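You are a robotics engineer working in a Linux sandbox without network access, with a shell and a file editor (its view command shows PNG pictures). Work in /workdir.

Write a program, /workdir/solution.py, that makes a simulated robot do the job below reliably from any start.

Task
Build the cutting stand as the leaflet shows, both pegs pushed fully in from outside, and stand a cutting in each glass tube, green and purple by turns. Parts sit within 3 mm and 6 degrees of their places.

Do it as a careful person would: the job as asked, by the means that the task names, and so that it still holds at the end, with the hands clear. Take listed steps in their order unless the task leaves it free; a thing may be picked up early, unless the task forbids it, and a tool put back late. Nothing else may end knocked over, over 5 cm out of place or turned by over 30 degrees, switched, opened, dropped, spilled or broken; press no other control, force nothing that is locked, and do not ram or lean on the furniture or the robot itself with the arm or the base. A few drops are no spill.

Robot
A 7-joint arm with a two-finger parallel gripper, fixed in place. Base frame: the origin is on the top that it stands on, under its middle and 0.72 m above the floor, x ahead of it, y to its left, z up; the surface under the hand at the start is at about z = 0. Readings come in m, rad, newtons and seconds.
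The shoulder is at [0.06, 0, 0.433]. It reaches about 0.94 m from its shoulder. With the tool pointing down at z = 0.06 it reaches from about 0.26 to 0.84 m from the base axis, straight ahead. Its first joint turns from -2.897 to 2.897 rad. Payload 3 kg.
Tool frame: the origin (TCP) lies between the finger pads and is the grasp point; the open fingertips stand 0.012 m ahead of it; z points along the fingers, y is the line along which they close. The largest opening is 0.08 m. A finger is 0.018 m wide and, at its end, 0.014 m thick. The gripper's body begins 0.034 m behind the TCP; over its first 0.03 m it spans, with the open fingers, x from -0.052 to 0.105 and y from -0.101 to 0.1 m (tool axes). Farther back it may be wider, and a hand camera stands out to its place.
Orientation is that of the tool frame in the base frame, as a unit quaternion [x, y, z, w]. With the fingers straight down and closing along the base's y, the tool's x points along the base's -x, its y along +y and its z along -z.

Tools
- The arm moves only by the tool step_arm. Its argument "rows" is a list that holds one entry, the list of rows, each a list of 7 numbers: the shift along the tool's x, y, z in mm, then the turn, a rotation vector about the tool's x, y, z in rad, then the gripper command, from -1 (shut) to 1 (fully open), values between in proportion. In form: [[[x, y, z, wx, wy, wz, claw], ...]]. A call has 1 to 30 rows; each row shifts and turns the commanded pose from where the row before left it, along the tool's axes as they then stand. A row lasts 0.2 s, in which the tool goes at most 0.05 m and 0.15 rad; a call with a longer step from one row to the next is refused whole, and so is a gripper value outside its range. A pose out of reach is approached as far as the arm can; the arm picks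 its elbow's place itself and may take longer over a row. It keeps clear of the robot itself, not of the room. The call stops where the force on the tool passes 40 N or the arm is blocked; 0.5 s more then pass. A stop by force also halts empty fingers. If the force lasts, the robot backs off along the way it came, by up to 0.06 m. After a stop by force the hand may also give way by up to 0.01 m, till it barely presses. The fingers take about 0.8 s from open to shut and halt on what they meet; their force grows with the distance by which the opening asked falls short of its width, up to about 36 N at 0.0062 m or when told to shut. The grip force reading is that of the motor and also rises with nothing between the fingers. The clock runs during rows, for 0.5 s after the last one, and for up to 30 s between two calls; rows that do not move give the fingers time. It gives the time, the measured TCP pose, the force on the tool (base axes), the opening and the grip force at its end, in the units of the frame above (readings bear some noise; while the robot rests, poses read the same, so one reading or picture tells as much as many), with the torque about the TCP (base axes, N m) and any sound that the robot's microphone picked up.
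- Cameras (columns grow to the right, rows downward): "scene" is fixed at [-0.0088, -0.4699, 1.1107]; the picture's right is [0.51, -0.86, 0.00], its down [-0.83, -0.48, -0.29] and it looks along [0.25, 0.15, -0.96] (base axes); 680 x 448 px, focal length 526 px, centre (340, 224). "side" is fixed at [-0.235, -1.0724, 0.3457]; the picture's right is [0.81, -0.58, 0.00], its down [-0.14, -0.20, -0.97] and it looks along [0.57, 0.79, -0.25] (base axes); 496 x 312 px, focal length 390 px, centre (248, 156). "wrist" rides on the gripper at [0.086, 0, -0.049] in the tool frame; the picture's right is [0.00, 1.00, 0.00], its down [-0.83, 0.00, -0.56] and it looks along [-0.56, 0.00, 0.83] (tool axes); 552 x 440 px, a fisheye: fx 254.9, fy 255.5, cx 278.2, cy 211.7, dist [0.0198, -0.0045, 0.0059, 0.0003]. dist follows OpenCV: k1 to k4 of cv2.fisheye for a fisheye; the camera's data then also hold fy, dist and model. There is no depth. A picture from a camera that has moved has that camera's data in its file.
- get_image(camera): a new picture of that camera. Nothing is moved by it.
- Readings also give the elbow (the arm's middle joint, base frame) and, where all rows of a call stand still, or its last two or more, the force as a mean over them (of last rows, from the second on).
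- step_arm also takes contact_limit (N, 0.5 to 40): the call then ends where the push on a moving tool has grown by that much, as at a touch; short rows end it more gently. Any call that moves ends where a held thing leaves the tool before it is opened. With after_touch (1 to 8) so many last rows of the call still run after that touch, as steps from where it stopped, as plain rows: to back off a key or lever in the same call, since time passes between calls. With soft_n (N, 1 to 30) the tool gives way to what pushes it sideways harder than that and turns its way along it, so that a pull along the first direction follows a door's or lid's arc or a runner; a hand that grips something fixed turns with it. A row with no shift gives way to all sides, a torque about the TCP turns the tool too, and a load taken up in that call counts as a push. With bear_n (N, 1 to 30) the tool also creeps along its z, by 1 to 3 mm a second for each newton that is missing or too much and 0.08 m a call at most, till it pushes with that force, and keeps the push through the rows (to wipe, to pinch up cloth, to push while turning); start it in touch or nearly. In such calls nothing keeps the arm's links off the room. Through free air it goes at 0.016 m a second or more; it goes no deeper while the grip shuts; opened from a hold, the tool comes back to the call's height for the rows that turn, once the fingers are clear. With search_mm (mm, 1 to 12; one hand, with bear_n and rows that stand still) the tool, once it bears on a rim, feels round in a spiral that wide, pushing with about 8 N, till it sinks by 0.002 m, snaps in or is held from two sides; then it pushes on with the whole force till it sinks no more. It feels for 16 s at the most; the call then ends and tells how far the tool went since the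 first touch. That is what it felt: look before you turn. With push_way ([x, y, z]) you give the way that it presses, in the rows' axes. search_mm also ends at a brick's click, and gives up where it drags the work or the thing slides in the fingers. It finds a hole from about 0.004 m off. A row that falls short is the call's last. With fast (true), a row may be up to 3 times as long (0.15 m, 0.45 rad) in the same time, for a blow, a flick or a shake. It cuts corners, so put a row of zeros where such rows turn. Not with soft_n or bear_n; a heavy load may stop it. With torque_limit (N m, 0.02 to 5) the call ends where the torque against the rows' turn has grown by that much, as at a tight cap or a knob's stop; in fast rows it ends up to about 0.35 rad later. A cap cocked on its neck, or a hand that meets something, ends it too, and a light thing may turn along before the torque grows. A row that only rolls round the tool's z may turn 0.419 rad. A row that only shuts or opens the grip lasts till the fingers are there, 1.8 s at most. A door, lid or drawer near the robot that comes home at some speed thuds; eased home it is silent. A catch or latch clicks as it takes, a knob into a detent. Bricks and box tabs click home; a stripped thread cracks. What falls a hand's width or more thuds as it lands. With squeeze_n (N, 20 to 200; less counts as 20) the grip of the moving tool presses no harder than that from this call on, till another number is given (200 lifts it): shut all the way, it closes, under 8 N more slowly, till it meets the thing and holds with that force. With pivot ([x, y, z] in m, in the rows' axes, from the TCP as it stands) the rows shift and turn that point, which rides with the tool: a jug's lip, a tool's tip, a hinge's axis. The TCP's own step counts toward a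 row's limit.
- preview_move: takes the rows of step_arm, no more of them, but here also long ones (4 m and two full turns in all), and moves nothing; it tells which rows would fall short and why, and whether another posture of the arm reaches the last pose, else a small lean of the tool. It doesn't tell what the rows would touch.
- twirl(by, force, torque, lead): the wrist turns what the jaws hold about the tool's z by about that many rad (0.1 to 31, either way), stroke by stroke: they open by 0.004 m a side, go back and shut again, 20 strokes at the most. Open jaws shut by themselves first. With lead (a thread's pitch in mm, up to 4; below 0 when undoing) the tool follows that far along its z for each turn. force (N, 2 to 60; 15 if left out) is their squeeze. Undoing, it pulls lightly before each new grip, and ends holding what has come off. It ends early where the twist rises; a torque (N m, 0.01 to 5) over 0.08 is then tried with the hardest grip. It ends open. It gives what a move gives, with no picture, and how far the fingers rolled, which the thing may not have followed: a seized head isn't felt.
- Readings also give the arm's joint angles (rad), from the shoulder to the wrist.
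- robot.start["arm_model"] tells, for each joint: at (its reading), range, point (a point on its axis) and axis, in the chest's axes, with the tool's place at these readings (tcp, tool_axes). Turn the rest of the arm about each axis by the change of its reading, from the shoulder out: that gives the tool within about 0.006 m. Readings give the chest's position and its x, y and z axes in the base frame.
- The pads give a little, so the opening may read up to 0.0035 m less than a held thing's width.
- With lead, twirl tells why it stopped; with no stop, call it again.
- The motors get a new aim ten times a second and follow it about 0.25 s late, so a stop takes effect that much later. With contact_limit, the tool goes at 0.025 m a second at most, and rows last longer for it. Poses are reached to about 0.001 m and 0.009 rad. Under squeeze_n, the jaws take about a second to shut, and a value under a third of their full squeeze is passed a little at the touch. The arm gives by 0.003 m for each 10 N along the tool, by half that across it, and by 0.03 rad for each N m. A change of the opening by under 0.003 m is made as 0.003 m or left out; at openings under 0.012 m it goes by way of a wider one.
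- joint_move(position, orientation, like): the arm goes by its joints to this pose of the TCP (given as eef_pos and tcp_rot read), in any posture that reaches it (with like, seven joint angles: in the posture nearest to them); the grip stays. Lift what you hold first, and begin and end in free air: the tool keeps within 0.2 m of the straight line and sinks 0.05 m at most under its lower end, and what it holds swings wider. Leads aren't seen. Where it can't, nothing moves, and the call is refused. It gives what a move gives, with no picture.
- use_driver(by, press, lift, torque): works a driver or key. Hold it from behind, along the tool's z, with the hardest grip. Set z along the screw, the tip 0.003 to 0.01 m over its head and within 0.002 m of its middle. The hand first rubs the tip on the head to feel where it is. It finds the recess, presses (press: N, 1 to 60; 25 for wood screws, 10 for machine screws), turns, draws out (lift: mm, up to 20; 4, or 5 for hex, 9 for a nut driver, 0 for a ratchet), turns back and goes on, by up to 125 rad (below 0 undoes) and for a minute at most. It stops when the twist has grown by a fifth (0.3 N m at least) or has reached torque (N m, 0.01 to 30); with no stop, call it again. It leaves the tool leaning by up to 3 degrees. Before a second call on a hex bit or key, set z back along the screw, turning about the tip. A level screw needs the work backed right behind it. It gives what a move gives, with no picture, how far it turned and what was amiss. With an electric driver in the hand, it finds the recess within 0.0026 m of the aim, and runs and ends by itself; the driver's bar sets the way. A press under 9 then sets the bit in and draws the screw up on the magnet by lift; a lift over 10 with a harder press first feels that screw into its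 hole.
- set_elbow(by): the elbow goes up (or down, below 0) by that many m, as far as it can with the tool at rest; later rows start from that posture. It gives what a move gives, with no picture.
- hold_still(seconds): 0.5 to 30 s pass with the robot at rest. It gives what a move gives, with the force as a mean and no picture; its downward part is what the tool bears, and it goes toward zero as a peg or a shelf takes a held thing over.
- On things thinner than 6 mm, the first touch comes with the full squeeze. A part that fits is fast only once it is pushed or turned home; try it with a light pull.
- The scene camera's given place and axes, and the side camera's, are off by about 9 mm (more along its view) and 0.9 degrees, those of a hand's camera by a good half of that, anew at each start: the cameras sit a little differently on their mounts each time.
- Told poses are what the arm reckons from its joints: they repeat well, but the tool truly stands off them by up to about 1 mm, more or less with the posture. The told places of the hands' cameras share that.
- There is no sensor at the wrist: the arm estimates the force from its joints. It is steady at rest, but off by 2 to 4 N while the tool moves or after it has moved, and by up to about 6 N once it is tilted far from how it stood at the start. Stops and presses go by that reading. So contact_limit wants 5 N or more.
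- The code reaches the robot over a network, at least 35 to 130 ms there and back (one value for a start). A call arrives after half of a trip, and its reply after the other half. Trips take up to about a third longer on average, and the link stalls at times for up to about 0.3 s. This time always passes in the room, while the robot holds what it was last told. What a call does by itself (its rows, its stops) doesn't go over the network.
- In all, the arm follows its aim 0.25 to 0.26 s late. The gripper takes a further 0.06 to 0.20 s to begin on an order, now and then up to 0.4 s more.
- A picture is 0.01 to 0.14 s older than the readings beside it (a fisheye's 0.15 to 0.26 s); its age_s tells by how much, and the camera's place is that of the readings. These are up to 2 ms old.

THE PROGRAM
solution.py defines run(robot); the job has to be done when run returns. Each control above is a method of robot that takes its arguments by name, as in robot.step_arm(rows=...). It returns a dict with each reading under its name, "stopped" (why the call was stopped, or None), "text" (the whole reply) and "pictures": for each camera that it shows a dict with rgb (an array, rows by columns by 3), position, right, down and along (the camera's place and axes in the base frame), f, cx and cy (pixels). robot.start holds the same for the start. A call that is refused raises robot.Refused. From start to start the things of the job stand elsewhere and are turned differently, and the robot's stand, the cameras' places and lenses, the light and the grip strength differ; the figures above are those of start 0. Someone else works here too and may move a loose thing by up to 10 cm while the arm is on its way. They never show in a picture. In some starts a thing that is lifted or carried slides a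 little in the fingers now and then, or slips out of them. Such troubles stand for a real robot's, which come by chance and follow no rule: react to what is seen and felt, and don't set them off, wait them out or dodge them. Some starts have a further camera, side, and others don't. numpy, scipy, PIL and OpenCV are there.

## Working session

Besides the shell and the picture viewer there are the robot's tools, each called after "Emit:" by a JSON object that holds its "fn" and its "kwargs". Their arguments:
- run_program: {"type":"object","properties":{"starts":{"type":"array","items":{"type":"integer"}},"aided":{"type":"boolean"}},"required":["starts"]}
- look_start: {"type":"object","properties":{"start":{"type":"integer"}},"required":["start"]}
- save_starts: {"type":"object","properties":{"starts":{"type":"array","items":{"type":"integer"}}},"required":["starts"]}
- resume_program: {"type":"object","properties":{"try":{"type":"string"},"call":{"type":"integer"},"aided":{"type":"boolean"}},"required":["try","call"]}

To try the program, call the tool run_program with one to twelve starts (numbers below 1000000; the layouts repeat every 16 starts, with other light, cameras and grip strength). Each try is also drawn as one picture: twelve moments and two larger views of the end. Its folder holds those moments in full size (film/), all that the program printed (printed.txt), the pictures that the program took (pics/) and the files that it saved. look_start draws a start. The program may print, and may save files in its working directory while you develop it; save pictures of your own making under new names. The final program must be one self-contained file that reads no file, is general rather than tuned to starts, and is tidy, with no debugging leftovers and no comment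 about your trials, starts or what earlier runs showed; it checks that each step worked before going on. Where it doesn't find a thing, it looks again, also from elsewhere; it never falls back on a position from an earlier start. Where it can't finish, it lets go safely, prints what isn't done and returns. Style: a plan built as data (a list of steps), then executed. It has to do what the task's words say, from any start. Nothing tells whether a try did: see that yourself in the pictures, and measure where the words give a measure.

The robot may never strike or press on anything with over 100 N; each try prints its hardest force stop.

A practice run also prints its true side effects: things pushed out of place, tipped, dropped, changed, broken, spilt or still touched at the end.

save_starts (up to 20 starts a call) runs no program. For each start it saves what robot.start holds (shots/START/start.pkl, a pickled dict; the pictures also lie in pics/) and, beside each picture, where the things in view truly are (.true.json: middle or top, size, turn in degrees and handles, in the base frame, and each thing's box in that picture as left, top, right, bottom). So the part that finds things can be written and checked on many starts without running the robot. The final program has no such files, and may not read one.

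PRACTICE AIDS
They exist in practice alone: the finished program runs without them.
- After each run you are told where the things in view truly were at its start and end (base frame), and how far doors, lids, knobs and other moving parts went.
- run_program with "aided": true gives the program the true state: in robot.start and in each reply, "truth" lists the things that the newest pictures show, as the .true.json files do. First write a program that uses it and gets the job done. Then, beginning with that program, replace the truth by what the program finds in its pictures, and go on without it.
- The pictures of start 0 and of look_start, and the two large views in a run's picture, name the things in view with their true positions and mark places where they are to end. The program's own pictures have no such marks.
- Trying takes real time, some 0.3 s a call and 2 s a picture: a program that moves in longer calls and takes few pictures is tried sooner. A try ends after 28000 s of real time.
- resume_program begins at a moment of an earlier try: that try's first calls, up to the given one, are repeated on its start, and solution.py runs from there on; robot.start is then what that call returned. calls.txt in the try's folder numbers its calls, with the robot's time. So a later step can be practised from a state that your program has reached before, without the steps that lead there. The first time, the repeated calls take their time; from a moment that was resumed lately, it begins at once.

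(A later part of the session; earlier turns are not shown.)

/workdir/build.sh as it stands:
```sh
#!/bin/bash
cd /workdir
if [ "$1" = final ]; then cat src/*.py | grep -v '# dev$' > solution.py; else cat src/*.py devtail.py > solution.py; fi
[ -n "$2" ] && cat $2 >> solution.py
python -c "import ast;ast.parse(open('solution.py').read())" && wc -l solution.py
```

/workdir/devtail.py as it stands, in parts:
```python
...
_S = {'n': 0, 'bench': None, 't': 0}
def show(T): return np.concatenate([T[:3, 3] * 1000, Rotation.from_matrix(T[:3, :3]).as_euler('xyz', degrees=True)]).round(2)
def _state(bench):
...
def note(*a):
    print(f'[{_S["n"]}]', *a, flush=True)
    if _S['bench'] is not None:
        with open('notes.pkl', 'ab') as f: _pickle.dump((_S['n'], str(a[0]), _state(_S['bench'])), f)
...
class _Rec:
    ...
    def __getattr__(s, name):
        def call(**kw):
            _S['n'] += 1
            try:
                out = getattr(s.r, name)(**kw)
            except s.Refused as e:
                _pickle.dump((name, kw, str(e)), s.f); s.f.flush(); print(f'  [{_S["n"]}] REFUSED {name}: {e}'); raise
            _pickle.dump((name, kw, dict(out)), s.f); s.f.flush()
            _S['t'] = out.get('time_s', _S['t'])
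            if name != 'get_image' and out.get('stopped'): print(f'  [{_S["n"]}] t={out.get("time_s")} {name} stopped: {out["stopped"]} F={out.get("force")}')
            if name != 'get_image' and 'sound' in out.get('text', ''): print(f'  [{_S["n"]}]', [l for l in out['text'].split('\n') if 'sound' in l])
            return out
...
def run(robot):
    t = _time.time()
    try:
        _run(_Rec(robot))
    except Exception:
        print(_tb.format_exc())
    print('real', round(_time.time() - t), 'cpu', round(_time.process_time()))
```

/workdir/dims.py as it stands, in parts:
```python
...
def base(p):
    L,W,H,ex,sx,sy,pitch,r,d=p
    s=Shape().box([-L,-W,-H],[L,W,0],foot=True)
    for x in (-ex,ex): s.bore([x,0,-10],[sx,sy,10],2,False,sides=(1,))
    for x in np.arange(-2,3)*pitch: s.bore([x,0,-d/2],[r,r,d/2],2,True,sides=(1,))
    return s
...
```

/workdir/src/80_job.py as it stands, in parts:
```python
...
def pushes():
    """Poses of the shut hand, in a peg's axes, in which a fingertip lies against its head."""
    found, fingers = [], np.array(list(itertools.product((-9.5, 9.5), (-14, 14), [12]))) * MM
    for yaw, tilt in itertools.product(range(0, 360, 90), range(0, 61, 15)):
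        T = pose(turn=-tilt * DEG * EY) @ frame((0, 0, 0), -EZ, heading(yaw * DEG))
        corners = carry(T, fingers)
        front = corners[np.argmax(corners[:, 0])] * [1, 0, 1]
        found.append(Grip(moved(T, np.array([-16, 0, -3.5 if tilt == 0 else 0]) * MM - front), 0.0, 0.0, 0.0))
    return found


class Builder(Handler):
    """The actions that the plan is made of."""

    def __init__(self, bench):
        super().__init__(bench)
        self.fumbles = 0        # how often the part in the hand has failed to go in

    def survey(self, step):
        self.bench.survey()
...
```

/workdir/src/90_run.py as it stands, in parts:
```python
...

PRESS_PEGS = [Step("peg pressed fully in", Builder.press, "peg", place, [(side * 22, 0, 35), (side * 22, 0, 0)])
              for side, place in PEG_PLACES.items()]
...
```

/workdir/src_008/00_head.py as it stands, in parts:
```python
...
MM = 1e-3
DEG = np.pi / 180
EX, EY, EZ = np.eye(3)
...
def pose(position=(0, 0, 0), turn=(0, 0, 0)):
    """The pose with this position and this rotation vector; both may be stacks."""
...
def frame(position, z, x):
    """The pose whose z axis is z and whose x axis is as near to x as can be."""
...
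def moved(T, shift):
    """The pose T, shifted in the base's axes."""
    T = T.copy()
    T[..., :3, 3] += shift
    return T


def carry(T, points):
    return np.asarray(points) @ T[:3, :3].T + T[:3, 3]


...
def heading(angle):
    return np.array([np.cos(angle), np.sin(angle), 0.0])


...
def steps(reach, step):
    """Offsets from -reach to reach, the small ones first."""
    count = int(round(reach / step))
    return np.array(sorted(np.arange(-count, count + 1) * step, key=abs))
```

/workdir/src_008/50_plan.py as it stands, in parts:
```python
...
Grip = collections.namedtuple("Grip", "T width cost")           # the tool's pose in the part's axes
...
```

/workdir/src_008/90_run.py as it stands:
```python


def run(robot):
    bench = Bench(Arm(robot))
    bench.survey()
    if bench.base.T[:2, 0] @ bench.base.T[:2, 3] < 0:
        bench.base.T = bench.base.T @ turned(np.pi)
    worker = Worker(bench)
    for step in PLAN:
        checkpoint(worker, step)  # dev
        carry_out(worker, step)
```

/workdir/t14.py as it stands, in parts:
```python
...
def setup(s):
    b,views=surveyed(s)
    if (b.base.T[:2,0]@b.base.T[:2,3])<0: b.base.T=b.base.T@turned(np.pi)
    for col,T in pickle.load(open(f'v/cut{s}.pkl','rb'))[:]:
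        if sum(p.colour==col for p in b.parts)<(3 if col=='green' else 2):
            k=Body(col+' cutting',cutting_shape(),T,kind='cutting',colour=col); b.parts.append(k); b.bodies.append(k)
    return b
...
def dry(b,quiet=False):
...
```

```bash
cd /workdir && python - <<'E'
p='src/80_job.py'; s=open(p).read()
old=s[s.index('    found, fingers = [], np'):s.index('class Builder')]
new='''    found, fingers = [], np.array(list(itertools.product((-9.5, 9.5), (-14, 14), [12]))) * MM
    for yaw, tilt, roll in itertools.product(range(0, 360, 90), range(-15, 61, 15), steps(45, 15)):
        T = pose(turn=-tilt * DEG * EY) @ frame((0, 0, 0), -EZ, heading(yaw * DEG))
        corners = carry(T, fingers)
        T = moved(T, np.array([-16 + 10 * min(tilt * DEG, 0), 0, -3.5 * (tilt <= 0)]) * MM - corners[np.argmax(corners[:, 0])] * [1, 0, 1])
        found.append(Grip(pose(turn=roll * DEG * EX) @ T, 0.0, 0.0, 0.0))
    return found


'''
s=s.replace(old,new); open(p,'w').write(s)
p='src/90_run.py'; s=open(p).read()
s=s.replace('side * 22','side * 16'); open(p,'w').write(s)
E
cat > t22.py <<'E'
from t14 import *
for s in map(int,sys.argv[1:]):
    b=setup(s); print('start',s,show(b.base.T)); dry(b,True)
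E
(python t22.py 0 1 2 3 4 5 6 7 > /tmp/a.txt &  python t22.py 8 9 10 11 12 13 14 15 > /tmp/b.txt; wait); cat /tmp/a.txt /tmp/b.txt
```

```text
start 0 [ 212.43 -215.13   22.67   -0.06    0.06  -61.  ]
   end in the base PARK(1.8) PARK(1.0) PARK(0.6)  NONE 1.1
   lower rail on the ends PARK(3.1) PARK(3.5) PARK(3.5)  NONE 4.0
   top rail on the ends PARK(3.0) PARK(3.5) PARK(3.5)  NONE 5.6
   peg in its end PARK(3.6)  2.5 grip [-17.   0.   9.] 14 tilt 15 12 cam 0.2 lift 2 put 1.6 [ 85.56 180.  ] 1.2 s
   press (np.float64(0.3), 0, 0)
   peg in its end PARK(5.6) PARK(1.8) PARK(1.8)  NONE 1.4
   press None
start 1 [555.63  71.86  20.25  -0.23   0.1   50.33]
   top rail on the ends  NONE 0.5
   press (np.float64(0.2), 15, 0)
   press (np.float64(0.3), 15, 180)
start 2 [ 240.64 -280.48   21.88   -0.03   -0.05  -88.57]
   peg in its end  NONE 0.3
   press (np.float64(0.0), 15, 0)
   peg in its end  NONE 0.1
   press (np.float64(0.8), 33, 172)
   purple cutting in tube 2 PARK(15.9)  2.8 grip [  5.  -2. 112.] 5 tilt 25 60 cam 0.9 lift 2 put 2.3 [ 18.19 159.34] 3.9 s
   purple cutting in tube 4  NONE 1.0
   green cutting in tube 5 PARK(4.6)  2.8 grip [  4.  -1. 111.] 5 tilt 10 75 cam 1.0 lift 2 put 2.7 [ 42.41 154.87] 2.7 s
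start 3 [349.51 313.58  22.41  -0.16  -0.02  84.61]
   press (np.float64(0.0), 15, 0)
   press (np.float64(0.3), 15, 180)
   green cutting in tube 1  8.0 grip [ -8.   5. 120.] 5 tilt 18 105 cam 1.0 lift 3 put 4.3 [ 27.42 118.56] 0.3 s
   green cutting in tube 3 PARK(3.1)  3.4 grip [ -3.   3. 111.] 5 tilt 10 75 cam 1.0 lift 2 put 3.4 [ 42.41 -32.99] 4.0 s
   green cutting in tube 5  NONE 1.1
start 4 [333.39 338.79  22.44   0.01   0.1   99.72]
   press (np.float64(0.0), 15, 0)
   press (np.float64(0.3), 21, 90)
start 5 [ 408.87 -315.62   22.08    0.01    0.1    -1.2 ]
   press (np.float64(0.0), 15, 0)
   press (np.float64(0.3), 15, 180)
start 6 [313.97 352.58  22.16   0.09  -0.03  81.78]
   press (np.float64(0.0), 15, 0)
   press (np.float64(0.3), 15, 180)
   purple cutting in tube 2 PARK(5.1)  3.3 grip [ -4.   2. 111.] 5 tilt 10 75 cam 1.0 lift 2 put 3.3 [ 42.41 -17.77] 8.7 s
   green cutting in tube 3 PARK(3.5)  3.6 grip [  4.  -1. 111.] 5 tilt 10 75 cam 1.0 lift 2 put 3.6 [ 42.41 138.08] 3.9 s
   purple cutting in tube 4  NONE 0.9
   green cutting in tube 5 PARK(3.8)  4.0 grip [ -4.   2. 111.] 5 tilt 10 75 cam 1.0 lift 2 put 3.6 [42.41 55.13] 2.3 s
start 7 [346.76  53.5   22.87   0.12   0.1   40.71]
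   press (np.float64(0.0), 15, 0)
   press (np.float64(1.4), 33, -172)
   purple cutting in tube 4 PARK(4.7)  4.5 grip [ -4.   2. 111.] 5 tilt 10 75 cam -1.0 lift 2 put 3.7 [42.41 82.49] 2.1 s
start 8 [ 221.07 -107.96   21.8     0.06    0.04 -103.11]
   lower rail on the ends  9.2 grip [88.  0.  5.] 56 tilt 10 10 cam 0.2 lift 3 put 2.9 [29. -0.] 0.3 s
   peg in its end  NONE 0.3
   press (np.float64(0.1), 15, 0)
   peg in its end  NONE 0.1
   press (np.float64(0.4), 33, 90)
   green cutting in tube 5 PARK(1.2)  2.7 grip [  4.  -2. 111.] 5 tilt 10 75 cam 1.0 lift 2 put 2.2 [ 42.41 172.94] 2.0 s
start 9 [339.17 367.41  22.66  -0.07   0.01 106.1 ]
   press (np.float64(0.0), 15, 0)
   press (np.float64(0.2), 15, 180)
   green cutting in tube 5 PARK(6.0)  3.7 grip [  3.  -3. 101.] 5 tilt 10 75 cam 1.0 lift 2 put 3.2 [  52.41 -158.85] 3.3 s
start 10 [ 398.74 -341.25   23.36    0.08    0.07    3.64]
   press (np.float64(0.0), 15, 0)
   press (np.float64(0.2), 15, 0)
   purple cutting in tube 4  NONE 1.0
start 11 [319.26 380.78  22.48  -0.03   0.08  85.86]
   press (np.float64(0.2), 15, 0)
   press (np.float64(0.3), 15, 180)
   purple cutting in tube 2 PARK(4.7)  2.5 grip [ -0.  -8. 114.] 5 tilt 25 60 cam -0.9 lift 2 put 1.9 [ 16.45 -14.43] 3.4 s
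   purple cutting in tube 4  NONE 0.8
start 12 [327.18 377.45  22.35  -0.13   0.09  76.12]
   press (np.float64(0.0), 15, 0)
   press (np.float64(0.2), 15, 180)
   purple cutting in tube 4  8.1 grip [ 7. -6. 84.] 5 tilt 8 105 cam 1.0 lift 2 put 5.1 [ 63.42 -51.07] 0.1 s
   green cutting in tube 5 PARK(4.0)  3.8 grip [ -5.   2. 112.] 5 tilt 25 60 cam -0.9 lift 2 put 2.8 [43.19 34.03] 1.9 s
start 13 [341.4  350.71  21.16  -0.25   0.14  89.63]
   press (np.float64(0.0), 15, 0)
   press (np.float64(0.3), 15, 180)
   purple cutting in tube 2 PARK(6.1)  3.9 grip [  4.  -2. 111.] 5 tilt 10 75 cam 1.0 lift 2 put 3.6 [  42.41 -112.14] 3.3 s
   purple cutting in tube 4  NONE 0.8
   green cutting in tube 5 PARK(4.7)  2.6 grip [  4.   1. 111.] 5 tilt 10 75 cam 1.0 lift 2 put 2.5 [  42.41 -164.33] 1.5 s
start 14 [336.87 389.51  22.52   0.    -0.    65.59]
   press (np.float64(0.0), 15, 0)
   press (np.float64(0.2), 15, 180)
   purple cutting in tube 2 PARK(3.7)  3.0 grip [  4.  -2. 111.] 5 tilt 10 75 cam 1.0 lift 2 put 3.0 [ 42.41 160.02] 6.6 s
   green cutting in tube 5 PARK(3.5)  3.0 grip [ -4.   1. 111.] 5 tilt 10 75 cam 1.0 lift 2 put 3.0 [ 17.41 -25.97] 2.5 s
start 15 [ 212.68 -322.7    23.51   -0.06    0.25  -74.52]
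   peg in its end PARK(3.9)  1.2 grip [-17.   0.   9.] 14 tilt 15 12 cam -0.2 lift 2 put 0.3 [ 85.56 180.  ] 0.8 s
   press (np.float64(0.0), 15, 0)
   peg in its end  NONE 0.1
   press (np.float64(1.2), 33, -8)
   purple cutting in tube 4  NONE 0.9
   green cutting in tube 5 PARK(2.5)  3.6 grip [ -5.   2. 112.] 5 tilt 25 60 cam 0.9 lift 2 put 2.8 [ 18.19 -38.66] 2.4 s
```

```bash
cd /workdir && ./build.sh
```

```text
2219 solution.py
```

Emit:
{"fn": "run_program", "kwargs": {"starts": [4,5,7,9]}}

```text
start 4: the program ran to its end; ended at 969 s after 785 calls; force stops 0; side effects: cs tube4 is still touched; picture: runs/013_start4/film.png
truly, at the start (base frame, m): cutting stand base middle [0.334, 0.34, 0.011], turned 100.0 degrees; stand end middle [0.185, 0.098, 0.067], turned 92.0 degrees; cross peg middle [0.382, 0.103, 0.015], turned -59.0 degrees; stand end middle [0.265, 0.101, 0.067], turned 92.0 degrees; cross peg middle [0.337, 0.102, 0.015], turned -59.0 degrees; lower rail middle [0.272, 0.011, 0.02], turned -178.0 degrees; top rail middle [0.275, -0.076, 0.02], turned -178.0 degrees; glass tube middle [0.335, 0.59, 0.066], turned 90.0 degrees; mint cutting middle [0.226, 0.624, 0.071], turned -142.0 degrees; glass tube middle [0.335, 0.64, 0.066], turned 90.0 degrees; inch plant cutting middle [0.136, 0.747, 0.012], turned -63.0 degrees; glass tube middle [0.335, 0.69, 0.066], turned 90.0 degrees; mint cutting middle [0.221, 0.642, 0.086], turned 93.0 degrees; glass tube middle [0.335, 0.74, 0.066], turned 90.0 degrees; inch plant cutting middle [0.218, 0.789, 0.086], turned 90.0 degrees; glass tube middle [0.335, 0.79, 0.066], turned 90.0 degrees
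truly, at the end (base frame, m): cutting stand base middle [0.328, 0.358, 0.011], turned 101.0 degrees; stand end middle [0.351, 0.242, 0.063], turned 101.0 degrees; cross peg middle [0.307, 0.475, 0.106], turned 72.0 degrees; stand end middle [0.307, 0.473, 0.063], turned 101.0 degrees; cross peg middle [0.351, 0.239, 0.106], turned -79.0 degrees; lower rail middle [0.329, 0.357, 0.051], turned -79.0 degrees; top rail middle [0.329, 0.358, 0.093], turned -79.0 degrees; glass tube middle [0.321, 0.396, 0.075], turned -153.0 degrees; mint cutting middle [0.226, 0.624, 0.071], turned -142.0 degrees; glass tube middle [0.33, 0.357, 0.075], turned 41.0 degrees; inch plant cutting middle [0.136, 0.747, 0.012], turned -63.0 degrees; glass tube middle [0.315, 0.436, 0.075], turned -74.0 degrees; mint cutting middle [0.221, 0.642, 0.086], turned 93.0 degrees; glass tube middle [0.343, 0.279, 0.075], turned 130.0 degrees; inch plant cutting middle [0.218, 0.789, 0.086], turned 90.0 degrees; glass tube middle [0.335, 0.788, 0.504], turned 90.0 degrees
 24 [-5.07 -0.71 -2.8  -0.84 -3.02 -0.07]
[753]     stand 0.6 219 False [329.13 355.08  22.33   0.27   0.08 100.63] lean -0.0
[753]   inside [2.15 1.26] [-0.3  1.4  1.4]
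  [754] t=916.1 step_arm stopped: stopped in row 2: the force on the tool changed by as much as was asked; the commanded pose now lies on the row's line, as far along as the tool got F=[-1.2, 2.2, 1.6]
[756]     held 0.74 24 [-3.19 -0.78 -3.17 -0.81 -6.12 -0.07]
[756]     stand 0.65 225 False [329.51 354.81  22.44   0.15  -0.18 100.53] lean -0.0
[756]   before 4 [0. 0.] [21.3   4.03]
  [757] t=918.6 step_arm stopped: stopped in row 1: the force on the tool changed by as much as was asked; the commanded pose now lies on the row's line, as far along as the tool got F=[-0.2, 1.7, 1.3]
[759]     held 0.72 24 [-3.23 -0.75 -3.18 -0.81 -6.11 -0.07]
[759]     stand 0.71 219 False [329.33 354.75  22.47   0.02  -0.22 100.54] lean -0.0
[759]   before 4 [0. 0.] [21.22  3.89]
  [760] t=921.0 step_arm stopped: stopped in row 1: the force on the tool changed by as much as was asked; the commanded pose now lies on the row's line, as far along as the tool got F=[-0.4, 1.5, -0.4]
[762]     held 0.73 23 [-3.18 -0.69 -3.26 -0.82 -6.14 -0.07]
[762]     stand 0.67 220 False [329.77 353.32  22.46   0.05  -0.08 100.57] lean 0.0
[762]   before 4 [0. 0.] [20.69  4.7 ]
[764]     held 0.64 15 [-4.19 -0.51 -3.48 -0.8  -9.79 -0.07]
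[764]     stand 0.64 228 False [329.33 352.96  22.53   0.13  -0.03 100.58] lean 0.0
[764]   inside [2.08 7.7 ] [-0.1  3.6  2.3]
[767]     stand 0.76 241 True [328.18 357.33  22.12   0.4   -0.12 100.46] lean -0.0
[767]   sight tube Match(share=0.6113450431888343, count=18) [-0.12  0.3  -0.06 -0.32 -0.14  0.  ]
[767] === step tube 4 in the stand t 930.1 cpu 158
[767] take tube True 1.5 [   0.    0.  102. -180.   30. -165.]
[770] recognise tube Match(share=0.6884663439158237, count=33) [-1.01 -0.17  0.84 -0.05  0.02 -0.  ]
[772] width 0.0251 squeeze 25.3 off [ 0.1   0.21  0.29  0.06  0.08 -0.05]
tube 4 in the stand: no free way for the arm
[780] === step tube 4 in the stand t 960.7 cpu 160
tube 4 in the stand: no free way for the arm
[783] === step tube 4 in the stand t 966.9 cpu 160
tube 4 in the stand: no free way for the arm
[784] === step tube 4 in the stand t 967.9 cpu 160
tube 4 in the stand: no free way for the arm
Not done: tube 4 in the stand; green cutting in tube 1; purple cutting in tube 2; green cutting in tube 3; purple cutting in tube 4; green cutting in tube 5
real 1664 cpu 161

start 5: the program ran to its end; ended at 344 s after 210 calls; force stops 0; side effects: none; picture: runs/013_start5/film.png
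truly, at the start (base frame, m): cutting stand base middle [0.409, -0.316, 0.011], turned -1.0 degrees; stand end middle [0.187, -0.194, 0.067], turned 1.0 degrees; cross peg middle [0.189, -0.391, 0.015], turned -150.0 degrees; stand end middle [0.188, -0.274, 0.067], turned 1.0 degrees; cross peg middle [0.188, -0.346, 0.015], turned -150.0 degrees; lower rail middle [0.098, -0.281, 0.02], turned 91.0 degrees; top rail middle [0.011, -0.282, 0.02], turned 91.0 degrees; glass tube middle [0.64, -0.335, 0.066], turned 0.0 degrees; mint cutting middle [0.59, -0.231, 0.014], turned 22.0 degrees; glass tube middle [0.69, -0.335, 0.066], turned 0.0 degrees; inch plant cutting middle [0.789, -0.218, 0.086], turned 0.0 degrees; glass tube middle [0.74, -0.335, 0.066], turned 0.0 degrees; mint cutting middle [0.639, -0.135, 0.014], turned -106.0 degrees; glass tube middle [0.79, -0.335, 0.066], turned 0.0 degrees; inch plant cutting middle [0.839, -0.218, 0.086], turned 0.0 degrees; glass tube middle [0.84, -0.335, 0.066], turned 0.0 degrees
truly, at the end (base frame, m): cutting stand base middle [0.411, -0.316, 0.011], turned -1.0 degrees; stand end middle [0.293, -0.314, 0.063], turned -1.0 degrees; cross peg middle [0.291, -0.314, 0.106], turned 95.0 degrees; stand end middle [0.529, -0.319, 0.063], turned 179.0 degrees; cross peg middle [0.19, -0.329, 0.015], turned -25.0 degrees; lower rail middle [0.411, -0.317, 0.051], turned 179.0 degrees; top rail middle [0.411, -0.317, 0.093], turned 179.0 degrees; glass tube middle [0.64, -0.335, 0.066], turned 0.0 degrees; mint cutting middle [0.59, -0.231, 0.014], turned 22.0 degrees; glass tube middle [0.69, -0.335, 0.066], turned 0.0 degrees; inch plant cutting middle [0.789, -0.218, 0.086], turned 0.0 degrees; glass tube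 middle [0.74, -0.335, 0.066], turned 0.0 degrees; mint cutting middle [0.639, -0.135, 0.014], turned -106.0 degrees; glass tube middle [0.79, -0.335, 0.066], turned 0.0 degrees; inch plant cutting middle [0.839, -0.218, 0.086], turned 0.0 degrees; glass tube middle [0.84, -0.335, 0.066], turned 0.0 degrees
(share=0.964545645497062, count=44) [ 192.7  -330.5    14.2    -0.04   -1.8   155.66]
[206]   candidate peg 0.53 Match(share=0.5846892462000933, count=43) [ 189.73 -317.4    14.63    0.1    -0.3   168.8 ]
[206]   candidate peg 0.69 Match(share=0.7475170287472462, count=51) [ 188.53 -330.1    28.8    -3.16   -3.57  157.35]
[206]   candidate peg 0.53 Match(share=0.6110281598355088, count=28) [ 115.46 -217.83    7.73    1.8     0.51 -176.15]
[206]   candidate peg 0.45 Match(share=0.5244420118009051, count=24) [ 117.33 -342.23    7.72   -0.59   -0.55 -179.72]
[206]   candidate peg 0.56 Match(share=0.6022834973039817, count=57) [ 114.29 -223.21   20.95   -0.4     0.12  176.39]
[206]   candidate peg 0.44 Match(share=0.5163805706856343, count=26) [ 177.22 -386.16    7.34   -0.15    0.71   96.49]
[206]   candidate peg 0.59 Match(share=0.7577895959218343, count=15) [  42.   -217.78    6.84    0.08    0.09 -178.72]
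[206]   candidate peg 0.0 Match(share=0.0, count=0) [ 178.53 -291.57   14.9     0.      0.     90.  ]
[206]   candidate peg 0.47 Match(share=0.5420099894649216, count=28) [ 176.7  -350.2     8.62   -1.45   -0.92  -91.5 ]
[206]   candidate peg 0.39 Match(share=0.6311872473784855, count=7) [ 169.62 -294.19    7.19    0.38   -0.23   97.69]
[206]   candidate peg 0.59 Match(share=0.6451604090711122, count=46) [ 204.51 -325.69   17.26    0.32   -4.15   62.47]
[206] search peg True [ 192.7  -330.5    14.2    -0.04   -1.8   155.66]
peg pressed fully in: there is no peg to press
[206] === step peg in its end t 337.1 cpu 68
[206] take peg True 4.7 [-17.     0.     8.85 180.    15.     0.  ]
[210] recognise peg Match(share=0.9283837266266346, count=32) [ 3.49 -0.51  3.11  0.47  1.2  -0.26]
peg in its end: the peg has moved
[210] === step peg pressed fully in t 343.6 cpu 68
peg pressed fully in: there is no peg to press
[210] === step peg in its end t 343.6 cpu 68
peg in its end: no way to take the peg
[210] === step peg pressed fully in t 343.6 cpu 69
peg pressed fully in: there is no peg to press
[210] === step peg in its end t 343.6 cpu 69
peg in its end: no way to take the peg
[210] === step peg pressed fully in t 343.6 cpu 69
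peg pressed fully in: there is no peg to press
Not done: peg in its end; peg pressed fully in; tube 1 in the stand; tube 2 in the stand; tube 3 in the stand; tube 4 in the stand; tube 5 in the stand; green cutting in tube 1; purple cutting in tube 2; green cutting in tube 3; purple cutting in tube 4; green cutting in tube 5
real 418 cpu 69

start 7: the program ran to its end; ended at 353 s after 290 calls; force stops 0; side effects: cs low is still touched; picture: runs/013_start7/film.png
truly, at the start (base frame, m): cutting stand base middle [0.346, 0.054, 0.011], turned -139.0 degrees; stand end middle [0.613, 0.14, 0.067], turned -137.0 degrees; cross peg middle [0.48, 0.286, 0.015], turned 72.0 degrees; stand end middle [0.559, 0.199, 0.067], turned -137.0 degrees; cross peg middle [0.511, 0.253, 0.015], turned 72.0 degrees; lower rail middle [0.621, 0.264, 0.02], turned -47.0 degrees; top rail middle [0.685, 0.323, 0.02], turned -47.0 degrees; glass tube middle [0.194, -0.12, 0.066], turned -135.0 degrees; mint cutting middle [0.36, -0.255, 0.013], turned -139.0 degrees; glass tube middle [0.158, -0.156, 0.066], turned -135.0 degrees; inch plant cutting middle [0.171, -0.309, 0.086], turned -135.0 degrees; glass tube middle [0.123, -0.191, 0.066], turned -135.0 degrees; mint cutting middle [0.305, -0.313, 0.013], turned 174.0 degrees; glass tube middle [0.088, -0.226, 0.066], turned -135.0 degrees; inch plant cutting middle [0.1, -0.327, 0.013], turned 129.0 degrees; glass tube middle [0.053, -0.262, 0.066], turned -135.0 degrees
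truly, at the end (base frame, m): cutting stand base middle [0.349, 0.055, 0.011], turned -140.0 degrees; stand end middle [0.439, 0.131, 0.063], turned 40.0 degrees; cross peg middle [0.48, 0.286, 0.015], turned 44.0 degrees; stand end middle [0.264, -0.017, 0.082], turned 41.0 degrees; cross peg middle [0.511, 0.253, 0.015], turned 44.0 degrees; lower rail middle [0.345, 0.053, 0.166], turned 41.0 degrees; top rail middle [0.685, 0.323, 0.02], turned -47.0 degrees; glass tube middle [0.194, -0.12, 0.066], turned -135.0 degrees; mint cutting middle [0.36, -0.255, 0.013], turned -139.0 degrees; glass tube middle [0.158, -0.156, 0.066], turned -135.0 degrees; inch plant cutting middle [0.171, -0.309, 0.086], turned -135.0 degrees; glass tube middle [0.123, -0.191, 0.066], turned -135.0 degrees; mint cutting middle [0.305, -0.313, 0.013], turned 174.0 degrees; glass tube middle [0.088, -0.226, 0.066], turned -135.0 degrees; inch plant cutting middle [0.1, -0.327, 0.013], turned 129.0 degrees; glass tube middle [0.053, -0.262, 0.066], turned -135.0 degrees
 83 [  3.57  -0.    -5.06  -0.5  -11.62  -0.23]
[277]     stand 0.55 74 False [347.69  53.43  20.94   0.04  -0.06  40.09] lean 0.0
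[277]   before 4 [-2.12  2.12] [-4.03  0.08  4.09  1.58]
[279]     held 0.88 83 [  3.33   0.02  -4.75  -0.53 -12.07  -0.16]
[279]     stand 0.57 73 False [347.47  53.5   20.92   0.03  -0.11  40.29] lean 0.0
[279]   before 4 [-2.12  2.12] [-1.42  1.08  2.17  1.2 ]
  [280] t=340.7 step_arm stopped: stopped in row 3: the force on the tool changed by as much as was asked; the commanded pose now lies on the row's line, as far along as the tool got F=[1.4, 0.5, 0.2]
[282]     held 0.82 82 [  3.38   0.03  -4.9   -0.49 -12.08  -0.26]
[282]     stand 0.81 71 False [347.62  53.55  21.04  -0.07  -0.11  40.11] lean 0.0
[282]   inside [4.63 0.77 1.36 1.43] [0.7 0.  0. ]
[284]     held 0.84 90 [  3.7   -0.01  -5.17  -0.69 -13.08  -0.22]
[284]     stand 0.71 72 False [347.57  53.66  20.92   0.14  -0.14  40.3 ] lean 0.0
[284]   before 4 [ 2.12 -2.12] [-1.16  0.85  4.04  0.32]
[286]     held 0.87 89 [  3.69   0.01  -5.14  -0.67 -13.3   -0.24]
[286]     stand 0.72 73 False [347.43  53.54  21.51   0.15  -0.03  40.4 ] lean 0.0
[286]   before 4 [ 2.12 -2.12] [-1.47  0.81  3.42  0.62]
  [287] t=346.6 step_arm stopped: stopped in row 3: the force on the tool changed by as much as was asked; the commanded pose now lies on the row's line, as far along as the tool got F=[0.7, 1.3, 0.4]
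[289]     held 0.85 89 [  3.7    0.    -5.13  -0.76 -13.37  -0.11]
[289]     stand 0.81 71 False [347.76  53.49  21.11   0.13  -0.16  40.26] lean 0.0
[289]   inside [3.5  0.99 2.4  1.27] [ 0.8  1.3 -0.2]
lower rail on the ends: the lower rail doesn't go in
[289] === step lower rail on the ends t 347.4 cpu 74
lower rail on the ends: no place to put the lower rail down
[290] === step lower rail on the ends t 353.4 cpu 75
lower rail on the ends: no place to put the lower rail down
[290] === step lower rail on the ends t 353.4 cpu 75
lower rail on the ends: no place to put the lower rail down
[290] === step lower rail on the ends t 353.4 cpu 75
lower rail on the ends: no place to put the lower rail down
Not done: lower rail on the ends; top rail on the ends; peg in its end; peg pressed fully in; peg in its end; peg pressed fully in; tube 1 in the stand; tube 2 in the stand; tube 3 in the stand; tube 4 in the stand; tube 5 in the stand; green cutting in tube 1; purple cutting in tube 2; green cutting in tube 3; purple cutting in tube 4; green cutting in tube 5
real 553 cpu 75

start 9: the program ran to its end; ended at 358 s after 322 calls; force stops 0; side effects: cs low is still touched; picture: runs/013_start9/film.png
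truly, at the start (base frame, m): cutting stand base middle [0.339, 0.368, 0.011], turned 106.0 degrees; stand end middle [0.2, 0.138, 0.067], turned 94.0 degrees; cross peg middle [0.396, 0.149, 0.015], turned -57.0 degrees; stand end middle [0.279, 0.143, 0.067], turned 94.0 degrees; cross peg middle [0.351, 0.147, 0.015], turned -57.0 degrees; lower rail middle [0.29, 0.054, 0.02], turned -176.0 degrees; top rail middle [0.296, -0.033, 0.02], turned -176.0 degrees; glass tube middle [0.335, 0.59, 0.066], turned 90.0 degrees; mint cutting middle [0.22, 0.553, 0.011], turned 76.0 degrees; glass tube middle [0.335, 0.64, 0.066], turned 90.0 degrees; inch plant cutting middle [0.221, 0.738, 0.086], turned 91.0 degrees; glass tube middle [0.335, 0.69, 0.066], turned 90.0 degrees; mint cutting middle [0.132, 0.661, 0.013], turned 131.0 degrees; glass tube middle [0.335, 0.74, 0.066], turned 90.0 degrees; inch plant cutting middle [0.267, 0.789, 0.039], turned -163.0 degrees; glass tube middle [0.335, 0.79, 0.066], turned 90.0 degrees
truly, at the end (base frame, m): cutting stand base middle [0.337, 0.367, 0.011], turned 105.0 degrees; stand end middle [0.369, 0.254, 0.063], turned 105.0 degrees; cross peg middle [0.396, 0.149, 0.015], turned 75.0 degrees; stand end middle [0.306, 0.481, 0.063], turned -75.0 degrees; cross peg middle [0.351, 0.147, 0.015], turned 75.0 degrees; lower rail middle [0.336, 0.37, 0.157], turned -75.0 degrees; top rail middle [0.296, -0.033, 0.02], turned -176.0 degrees; glass tube middle [0.335, 0.59, 0.066], turned 90.0 degrees; mint cutting middle [0.22, 0.553, 0.011], turned 76.0 degrees; glass tube middle [0.335, 0.64, 0.066], turned 90.0 degrees; inch plant cutting middle [0.221, 0.738, 0.086], turned 91.0 degrees; glass tube middle [0.335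, 0.69, 0.066], turned 90.0 degrees; mint cutting middle [0.132, 0.661, 0.013], turned 131.0 degrees; glass tube middle [0.335, 0.74, 0.066], turned 90.0 degrees; inch plant cutting middle [0.267, 0.789, 0.039], turned -163.0 degrees; glass tube middle [0.335, 0.79, 0.066], turned 90.0 degrees
d 0.88 108 [ 1.31 -0.05 -1.94 -0.06 -9.18 -0.04]
[309]     stand 0.92 35 False [337.35 367.16  22.22   0.02   0.05 105.33] lean 0.0
[309]   before 77.0 [-2.12  2.12] [-1.85  0.9   0.15  1.11]
  [310] t=347.9 step_arm stopped: stopped in row 3: the force on the tool changed by as much as was asked; the commanded pose now lies on the row's line, as far along as the tool got F=[-1.6, -1.1, -2.0]
[312]     held 0.88 107 [ 1.19 -0.06 -1.78 -0.06 -9.47 -0.  ]
[312]     stand 0.95 34 False [337.44 367.29  22.46   0.02   0.05 105.48] lean -0.0
[312]   inside [5.12 1.49 5.43 1.84] [-1.5 -1.1 -2.2]
[314]     held 0.87 107 [ 1.18 -0.04 -1.8  -0.03 -9.46  0.  ]
[314]     stand 0.91 36 False [337.12 367.47  22.13   0.06   0.02 105.37] lean -0.0
[314]   before 77.0 [ 2.12 -2.12] [-0.06  1.84  0.81  2.04]
[316]     held 0.88 107 [ 1.18 -0.04 -1.79 -0.04 -9.47 -0.  ]
[316]     stand 0.92 36 False [337.2  367.44  22.31   0.07   0.03 105.31] lean 0.0
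[316]   before 77.0 [ 2.12 -2.12] [-0.51  1.69  0.29  1.83]
[318]     held 0.87 107 [ 1.18 -0.04 -1.8  -0.04 -9.46  0.  ]
[318]     stand 0.91 36 False [337.2  367.43  22.31   0.08   0.04 105.3 ] lean 0.0
[318]   before 77.0 [ 2.12 -2.12] [-0.49  1.71  0.29  1.83]
  [319] t=355.1 step_arm stopped: stopped in row 3: the force on the tool changed by as much as was asked; the commanded pose now lies on the row's line, as far along as the tool got F=[-2.4, -2.4, -0.6]
[321]     held 0.89 106 [ 1.18 -0.06 -1.8  -0.05 -9.49  0.01]
[321]     stand 0.95 31 False [337.31 367.27  22.04   0.02  -0.01 105.35] lean -0.0
[321]   inside [5.36 2.11 6.2  2.22] [-2.2 -2.4 -0.2]
lower rail on the ends: the lower rail doesn't go in
[321] === step lower rail on the ends t 355.9 cpu 80
lower rail on the ends: no place to put the lower rail down
[322] === step lower rail on the ends t 358.4 cpu 80
lower rail on the ends: no place to put the lower rail down
[322] === step lower rail on the ends t 358.4 cpu 80
lower rail on the ends: no place to put the lower rail down
[322] === step lower rail on the ends t 358.4 cpu 80
lower rail on the ends: no place to put the lower rail down
Not done: lower rail on the ends; top rail on the ends; peg in its end; peg pressed fully in; peg in its end; peg pressed fully in; tube 1 in the stand; tube 2 in the stand; tube 3 in the stand; tube 4 in the stand; tube 5 in the stand; green cutting in tube 1; purple cutting in tube 2; green cutting in tube 3; purple cutting in tube 4; green cutting in tube 5
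real 539 cpu 80
```

```bash
cd /workdir && python - <<'E'
p='devtail.py'; s=open(p).read()
s=s.replace("""    print(f'[{_S["n"]}]', *a, flush=True)""","""    _log(f'[{_S["n"]}]', *a)""")
s=s.replace("def show(T)","""import builtins as _bi
def _log(*a):
    with open('log.txt', 'a') as f: _bi.print(*a, file=f)
_OUT = []
def print(*a):
    _log('!!', *a); _OUT.append(' '.join(map(str, a)))
def show(T)""",1)
s=s.replace("""print(f'  [{_S["n"]}] REFUSED""","""_log(f'  [{_S["n"]}] REFUSED""")
s=s.replace("""print(f'  [{_S["n"]}] t={out.get("time_s")} {name} stopped: {out["stopped"]} F={out.get("force")}')""","""_log(f'  [{_S["n"]}] STOP {out["stopped"].replace("stopped in ", "").replace(": the force on the tool changed by as much as was asked; the commanded pose now lies on the row" + chr(39) + "s line, as far along as the tool got", " touch")} F={out.get("force")}')""")
s=s.replace("""in out.get('text', ''): print(f'  [""","""in out.get('text', ''): _log(f'  [""")
s=s.replace("""    print('real', round(_time.time() - t), 'cpu', round(_time.process_time()))""","""    _bi.print(len(_OUT), 'messages; last:', ' | '.join(x[-400:] if 'Traceback' in x else x[:90] for x in _OUT[-2:]), 'real', round(_time.time() - t))""")
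open(p,'w').write(s)
E
cat > lg.sh <<'E'
#!/bin/bash
# lg.sh run from to : compact log
f=$(ls -d /workdir/runs/$1*|head -1); f=$( [ -f $f/log.txt ] && echo $f/log.txt || echo $f/printed.txt )
sed -E 's/t=[0-9.]+ step_arm stopped: stopped in (row [0-9]+): the force on the tool changed.*got/STOP \1/; s/Match\(share=([0-9]\.[0-9]{1,2})[0-9]*, count=([0-9]+)\)/\1 \2/; s/ +/ /g; s/\[ /[/g; s/ \]/]/g' $f | awk -v a=${2:-0} -v b=${3:-99999} '{ if (match($0,/^ ?\[[0-9]+\]/)) { n=substr($0,RSTART,RLENGTH); gsub(/[^0-9]/,"",n); n+=0 } if (n>=a && n<=b) print }'
E
chmod +x lg.sh; ./lg.sh 013_start9 0 165
```

```text
[0] === step survey of the table t 0 cpu 1
[27] === step end in the base t 54.0 cpu 34
[27] take end True 0.7 [0. 0. 86. 180. 15. 90.]
[31] recognise end 0.93 64 [0.13 -0.55 -0.06 -0.01 0.01 0.17]
[33] width 0.012 squeeze 23.0 off [-0.73 0.09 0.22 0.12 0.12 0.19]
[38] held 0.91 69 [0.08 0.01 -0.25 0.02 0.2 -0.03]
[38] stand 0.89 173 False [338.96 367.44 22.17 0.09 0. 106.08] lean 0.0
[41] held 0.87 69 [0.12 0.03 -0.29 0.03 0.2 -0.04]
[41] stand 0.88 163 False [338.74 367.36 22.07 0.02 -0.03 106.11] lean 0.0
[41] before 18.0 [0. 0.] [-0.28 0.12]
[43] held 0.79 67 [0.12 -0.01 -0.32 -0.03 0.12 0.04]
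[43] stand 0.89 157 False [338.77 367.54 22.18 -0.01 -0.02 106.11] lean 0.0
[43] inside [-0.05 0.12] [-0.6 -0.2 -0.5]
[45] held 0.81 67 [0.14 0.04 -0.29 0.02 0.14 -0.05]
[45] stand 0.92 155 False [339.04 367.45 22.03 0.04 -0.03 106.13] lean 0.0
[45] before 4 [0. 0.] [-0.24 0.14]
 [46] STOP row 3 F=[-0.7, -1.2, 0.4]
[48] held 0.8 64 [0.93 0.02 -0.28 -0. -0.2 0.07]
[48] stand 0.9 151 False [338.72 367.23 22.38 0.07 -0.01 106.17] lean 0.0
[48] inside [1.62 0.55] [-0.7 -1.3 0.1]
[51] stand 0.85 240 False [338.78 367.54 22.15 0.01 -0.03 106.14] lean 0.0
[51] sight end 0.77 64 [0.05 -0.05 0.02 0.04 0.14 -0.23]
[51] === step end in the base t 104.2 cpu 37
[51] take end True 0.8 [0. 0. 86. 180. 45. 90.]
[55] recognise end 0.90 57 [0.02 -0.38 0.33 0.03 0.02 0.16]
[57] width 0.012 squeeze 22.8 off [-0.01 0.27 0.19 -0.08 -0.02 0.07]
[62] held 0.89 55 [-0.23 -0.05 -0.21 -0.02 0.07 0.06]
[62] stand 0.9 102 False [338.91 367.43 22.06 -0.17 0.04 106.19] lean 0.0
[65] held 0.87 55 [-0.18 -0.07 -0.27 -0.04 0.03 0.04]
[65] stand 0.91 111 False [338.47 367.63 21.93 -0.32 -0.07 106.01] lean -0.0
[65] before 18.0 [0. 0.] [0.02 0.27]
 [66] STOP row 3 F=[-1.4, -0.9, -1.1]
[68] held 0.86 55 [-0.6 -0.11 -0.28 -0.05 0.11 0.09]
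[68] stand 0.9 112 False [338.61 367.48 22.19 -0.3 -0.04 106.03] lean 0.0
[68] inside [6.22 1.6] [-1.4 -0.9 -1.8]
[70] held 0.85 55 [-0.62 -0.08 -0.27 -0.04 0.12 0.05]
[70] stand 0.92 112 False [338.6 367.49 21.89 -0.33 -0.02 106.03] lean 0.0
[70] before 18.0 [0. 0.] [0.19 1.61]
[72] held 0.86 55 [-0.62 -0.07 -0.27 -0.04 0.12 0.05]
[72] stand 0.92 112 False [338.59 367.46 21.98 -0.32 -0.02 106.05] lean -0.0
[72] before 18.0 [0. 0.] [0.11 1.62]
[74] held 0.86 55 [-0.61 -0.08 -0.28 -0.03 0.12 0.05]
[74] stand 0.92 112 False [338.56 367.47 21.99 -0.31 -0.05 106.04] lean -0.0
[74] before 18.0 [0. 0.] [0.15 1.58]
 [75] STOP row 3 F=[-2.3, 0.2, -1.2]
[77] held 0.79 55 [-0.69 -0.12 -0.07 -0.05 0.21 0.09]
[77] stand 0.89 112 False [338.6 367.56 22.12 -0.24 -0.02 106.03] lean -0.0
[77] inside [5.87 1.79] [-2.3 0.2 -1.8]
[79] held 0.82 55 [-0.72 -0.12 -0.03 -0.06 0.21 0.07]
[79] stand 0.91 112 False [338.74 367.46 22.09 -0.27 -0.06 105.98] lean -0.0
[79] before 18.0 [1. 0.] [-0.02 1.73]
[81] held 0.87 60 [-0.43 -0.13 -0.91 -0.08 -1.63 0.05]
[81] stand 0.92 113 False [338.63 367.42 22.11 -0.29 -0.02 106.02] lean -0.0
[81] before 18.0 [1. 0.] [0.47 4.18]
[83] held 0.88 60 [-0.39 -0.1 -0.93 -0.07 -1.66 0.03]
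[83] stand 0.92 114 False [338.72 367.19 22.14 -0.33 -0.01 106.02] lean 0.0
[83] before 18.0 [1. 0.] [0.33 2.19]
 [84] STOP row 3 F=[-2.8, -0.6, -1.9]
[86] held 0.85 60 [-0.57 -0.1 -0.83 -0.06 -1.59 0.04]
[86] stand 0.91 114 False [338.51 367.47 22. -0.28 -0.02 106.04] lean -0.0
[86] inside [6.06 2.13] [-2.7 -0.5 -2.2]
[88] held 0.85 60 [-0.58 -0.1 -0.83 -0.06 -1.59 0.05]
[88] stand 0.91 113 False [338.8 367.24 21.96 -0.35 0.02 106.02] lean -0.0
[88] before 18.0 [-1. 0.] [0.41 2.03]
[90] held 0.86 60 [-0.57 -0.1 -0.84 -0.06 -1.59 0.05]
[90] stand 0.91 113 False [338.71 367.27 21.87 -0.35 0. 106.01] lean 0.0
[90] before 18.0 [-1. 0.] [0.44 1.93]
[92] held 0.85 60 [-0.55 -0.1 -0.85 -0.06 -1.59 0.05]
[92] stand 0.92 113 False [338.7 367.27 21.89 -0.33 -0.01 106.02] lean 0.0
[92] before 18.0 [-1. 0.] [0.44 1.89]
[94] held 0.9 55 [-0.53 -0.1 -0.88 -0.07 -1.61 0.02]
[94] stand 0.91 113 False [338.27 367.4 21.9 -0.24 0.02 105.86] lean -0.0
[94] inside [0.57 1.34] [-0.6 -0.9 -1.7]
[96] held 0.89 55 [-0.5 -0.12 -0.9 -0.08 -1.62 0.03]
[96] stand 0.91 114 False [337.82 367.31 22.03 -0.31 -0.04 105.78] lean -0.0
[96] before 4 [0. 0.] [0.96 1.48]
[98] held 0.9 55 [-0.46 -0.11 -0.92 -0.08 -1.61 0.02]
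[98] stand 0.91 114 False [337.69 367.09 22.05 -0.27 -0.06 105.59] lean -0.0
[98] before 4 [0. 0.] [0.05 1.4]
[100] held 0.9 55 [-0.47 -0.1 -0.92 -0.07 -1.62 0.02]
[100] stand 0.91 114 False [337.26 367.09 21.98 -0.24 -0.03 105.41] lean 0.0
[100] before 4 [0. 0.] [-0.03 1.51]
 [101] STOP row 4 F=[-1.4, -1.0, -1.9]
[103] held 0.87 54 [-0.52 -0.1 -0.91 -0.08 -1.62 0.03]
[103] stand 0.88 112 False [337.09 367.08 22.07 -0.24 -0.02 105.28] lean 0.0
[103] inside [2.09 1.49] [-1.4 -1. -2.2]
[106] stand 0.91 223 False [337.02 366.92 21.77 -0.26 0.03 105.35] lean -0.0
[106] sight end 0.88 52 [-0.13 -0.18 0.1 0.13 0.24 0.5]
[106] === step lower rail on the ends t 164.3 cpu 44
[106] take lower rail True 1.8 [24. 0. 6.64 180. -30. 0.]
[110] recognise lower rail 0.88 151 [-0.06 -0.06 0.19 -0.1 0.08 -0.01]
[112] width 0.0556 squeeze 22.8 off [-0.02 0.26 0.09 0.15 0.06 0.33]
[118] held 0.85 112 [0.84 -0.08 0.16 0.01 -9.41 -0.04]
[118] stand 0.97 42 False [336.86 368.07 22.48 -0.01 -0.04 105.41] lean -0.0
[121] held 0.89 111 [0.75 -0.04 0.15 0.05 -9.34 -0.05]
[121] stand 0.89 34 False [337.36 367.17 22.05 0.01 0.01 105.27] lean -0.0
[121] before 77.0 [0. 0.] [0.44 0.65 -0.18 0.52]
 [122] STOP row 3 F=[-2.5, -0.4, -0.9]
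[124] held 0.89 111 [0.68 -0.06 0.1 -0.02 -9.46 -0.07]
[124] stand 0.94 36 False [337.1 367.56 21.99 0. -0.02 105.31] lean -0.0
[124] inside [6.88 0.37 5.95 0.43] [-2.3 0. -1.1]
[126] held 0.89 112 [0.69 -0.07 0.09 -0.03 -9.46 -0.06]
[126] stand 0.96 34 False [337.38 367.11 22.05 0. 0.03 105.3] lean -0.0
[126] before 77.0 [0. 0.] [0.47 0.15 -0.7 0.21]
 [127] STOP row 3 F=[-1.9, -1.8, -1.2]
[129] held 0.89 109 [0.67 -0.07 -0.04 -0.03 -9.37 -0.03]
[129] stand 0.94 36 False [337.22 367.35 21.79 0.02 -0.03 105.34] lean 0.0
[129] inside [6.63 0.56 6.15 0.71] [-1.9 -1.8 -1.5]
[131] held 0.89 109 [0.68 -0.07 -0.04 -0.02 -9.38 -0.03]
[131] stand 0.96 34 False [337.25 367.14 22.02 0.01 0.02 105.25] lean 0.0
[131] before 77.0 [1. 0.] [0.16 0.63 -0.62 0.64]
 [132] STOP row 3 F=[-2.7, -0.8, -2.1]
[134] held 0.9 109 [0.72 -0.05 -0.11 -0.01 -9.29 0.01]
[134] stand 0.98 30 False [337.01 367.65 21.87 0.01 0.01 105.3] lean -0.0
[134] inside [6.32 1.27 5.99 1.31] [-2.8 -0.8 -2.4]
[136] held 0.89 109 [0.71 -0.05 -0.12 -0.01 -9.29 0.02]
[136] stand 0.97 34 False [337.24 367.26 22.34 0.02 0.06 105.3] lean 0.0
[136] before 77.0 [-1. 0.] [0.32 0.67 -0.32 0.97]
[138] held 0.89 109 [0.71 -0.05 -0.13 -0.02 -9.29 0.01]
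[138] stand 0.97 34 False [337.24 367.23 22.39 0.03 0.07 105.31] lean -0.0
[138] before 77.0 [-1. 0.] [0.16 0.72 -0.47 1.03]
[140] held 0.89 109 [0.71 -0.04 -0.13 -0.01 -9.28 0.02]
[140] stand 0.96 34 False [337.24 367.22 22.39 0.03 0.06 105.29] lean 0.0
[140] before 77.0 [-1. 0.] [0.15 0.77 -0.44 0.97]
 [141] STOP row 3 F=[-3.5, -1.2, 0.9]
[143] held 0.88 109 [0.66 -0.05 -0.13 -0.05 -9.37 0.]
[143] stand 0.96 35 False [337.27 367.39 21.77 0.03 -0.01 105.3] lean -0.0
[143] inside [6.58 1.36 6.13 1.68] [-3.4 -1.2 0.6]
[145] held 0.89 109 [0.67 -0.07 -0.13 -0.05 -9.38 0.01]
[145] stand 0.93 36 False [337.13 367.17 22.01 0.01 0.02 105.31] lean -0.0
[145] before 77.0 [0.5 0.87] [0.23 1.2 -0.54 1.6]
[147] held 0.88 109 [0.67 -0.06 -0.12 -0.04 -9.38 0.01]
[147] stand 0.9 36 False [337.17 367.21 22.02 0.01 0.02 105.34] lean 0.0
[147] before 77.0 [0.5 0.87] [0.21 1.24 -0.55 1.71]
[149] held 0.88 109 [0.69 -0.07 -0.12 -0.05 -9.38 0.02]
[149] stand 0.91 36 False [337.15 367.2 22.04 0.02 0.02 105.3] lean -0.0
[149] before 77.0 [0.5 0.87] [0.2 1.26 -0.57 1.65]
 [150] STOP row 3 F=[-2.4, -0.5, -1.1]
[152] held 0.88 109 [0.62 -0.07 -0.24 -0.05 -9.34 0.]
[152] stand 0.96 36 False [337.25 367.23 22.37 0.03 0.06 105.22] lean -0.0
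[152] inside [6.18 1.92 5.45 1.9] [-2.2 -0.5 -1.7]
[154] held 0.89 109 [0.63 -0.06 -0.25 -0.04 -9.34 0.03]
[154] stand 0.93 34 False [336.93 367.4 22.05 0.01 0.01 105.3] lean 0.0
[154] before 77.0 [-0.5 -0.87] [0.76 1.27 0.14 1.53]
[156] held 0.88 109 [0.62 -0.05 -0.26 -0.04 -9.33 0.02]
[156] stand 0.95 35 False [336.98 367.43 22.08 0.01 0. 105.3] lean -0.0
[156] before 77.0 [-0.5 -0.87] [0.57 1.3 0.06 1.58]
[158] held 0.88 109 [0.62 -0.06 -0.26 -0.04 -9.32 0.03]
[158] stand 0.95 35 False [336.86 367.47 22.05 0.02 0.01 105.3] lean 0.0
[158] before 77.0 [-0.5 -0.87] [0.6 1.31 0.09 1.62]
 [159] STOP row 3 F=[-2.9, -0.3, 0.1]
[161] held 0.88 107 [0.56 -0.08 -0.34 -0.08 -9.31 0.02]
[161] stand 0.91 35 False [337.29 367.3 21.97 0.02 -0.01 105.32] lean -0.0
[161] inside [6.23 1.73 6.04 2.14] [-2.7 -0.3 -0.3]
[163] held 0.89 107 [0.56 -0.07 -0.32 -0.06 -9.3 0.02]
[163] stand 0.93 36 False [337.19 367.43 22.12 0.02 0.03 105.25] lean -0.0
[163] before 77.0 [-0.5 0.87] [0.01 2.04 -0.61 2.14]
[165] held 0.88 107 [0.57 -0.08 -0.31 -0.08 -9.32 0.04]
[165] stand 0.94 36 False [337.25 367.45 22.23 0.02 0.04 105.23] lean -0.0
[165] before 77.0 [-0.5 0.87] [-0.16 2.09 -0.88 2.2]
```

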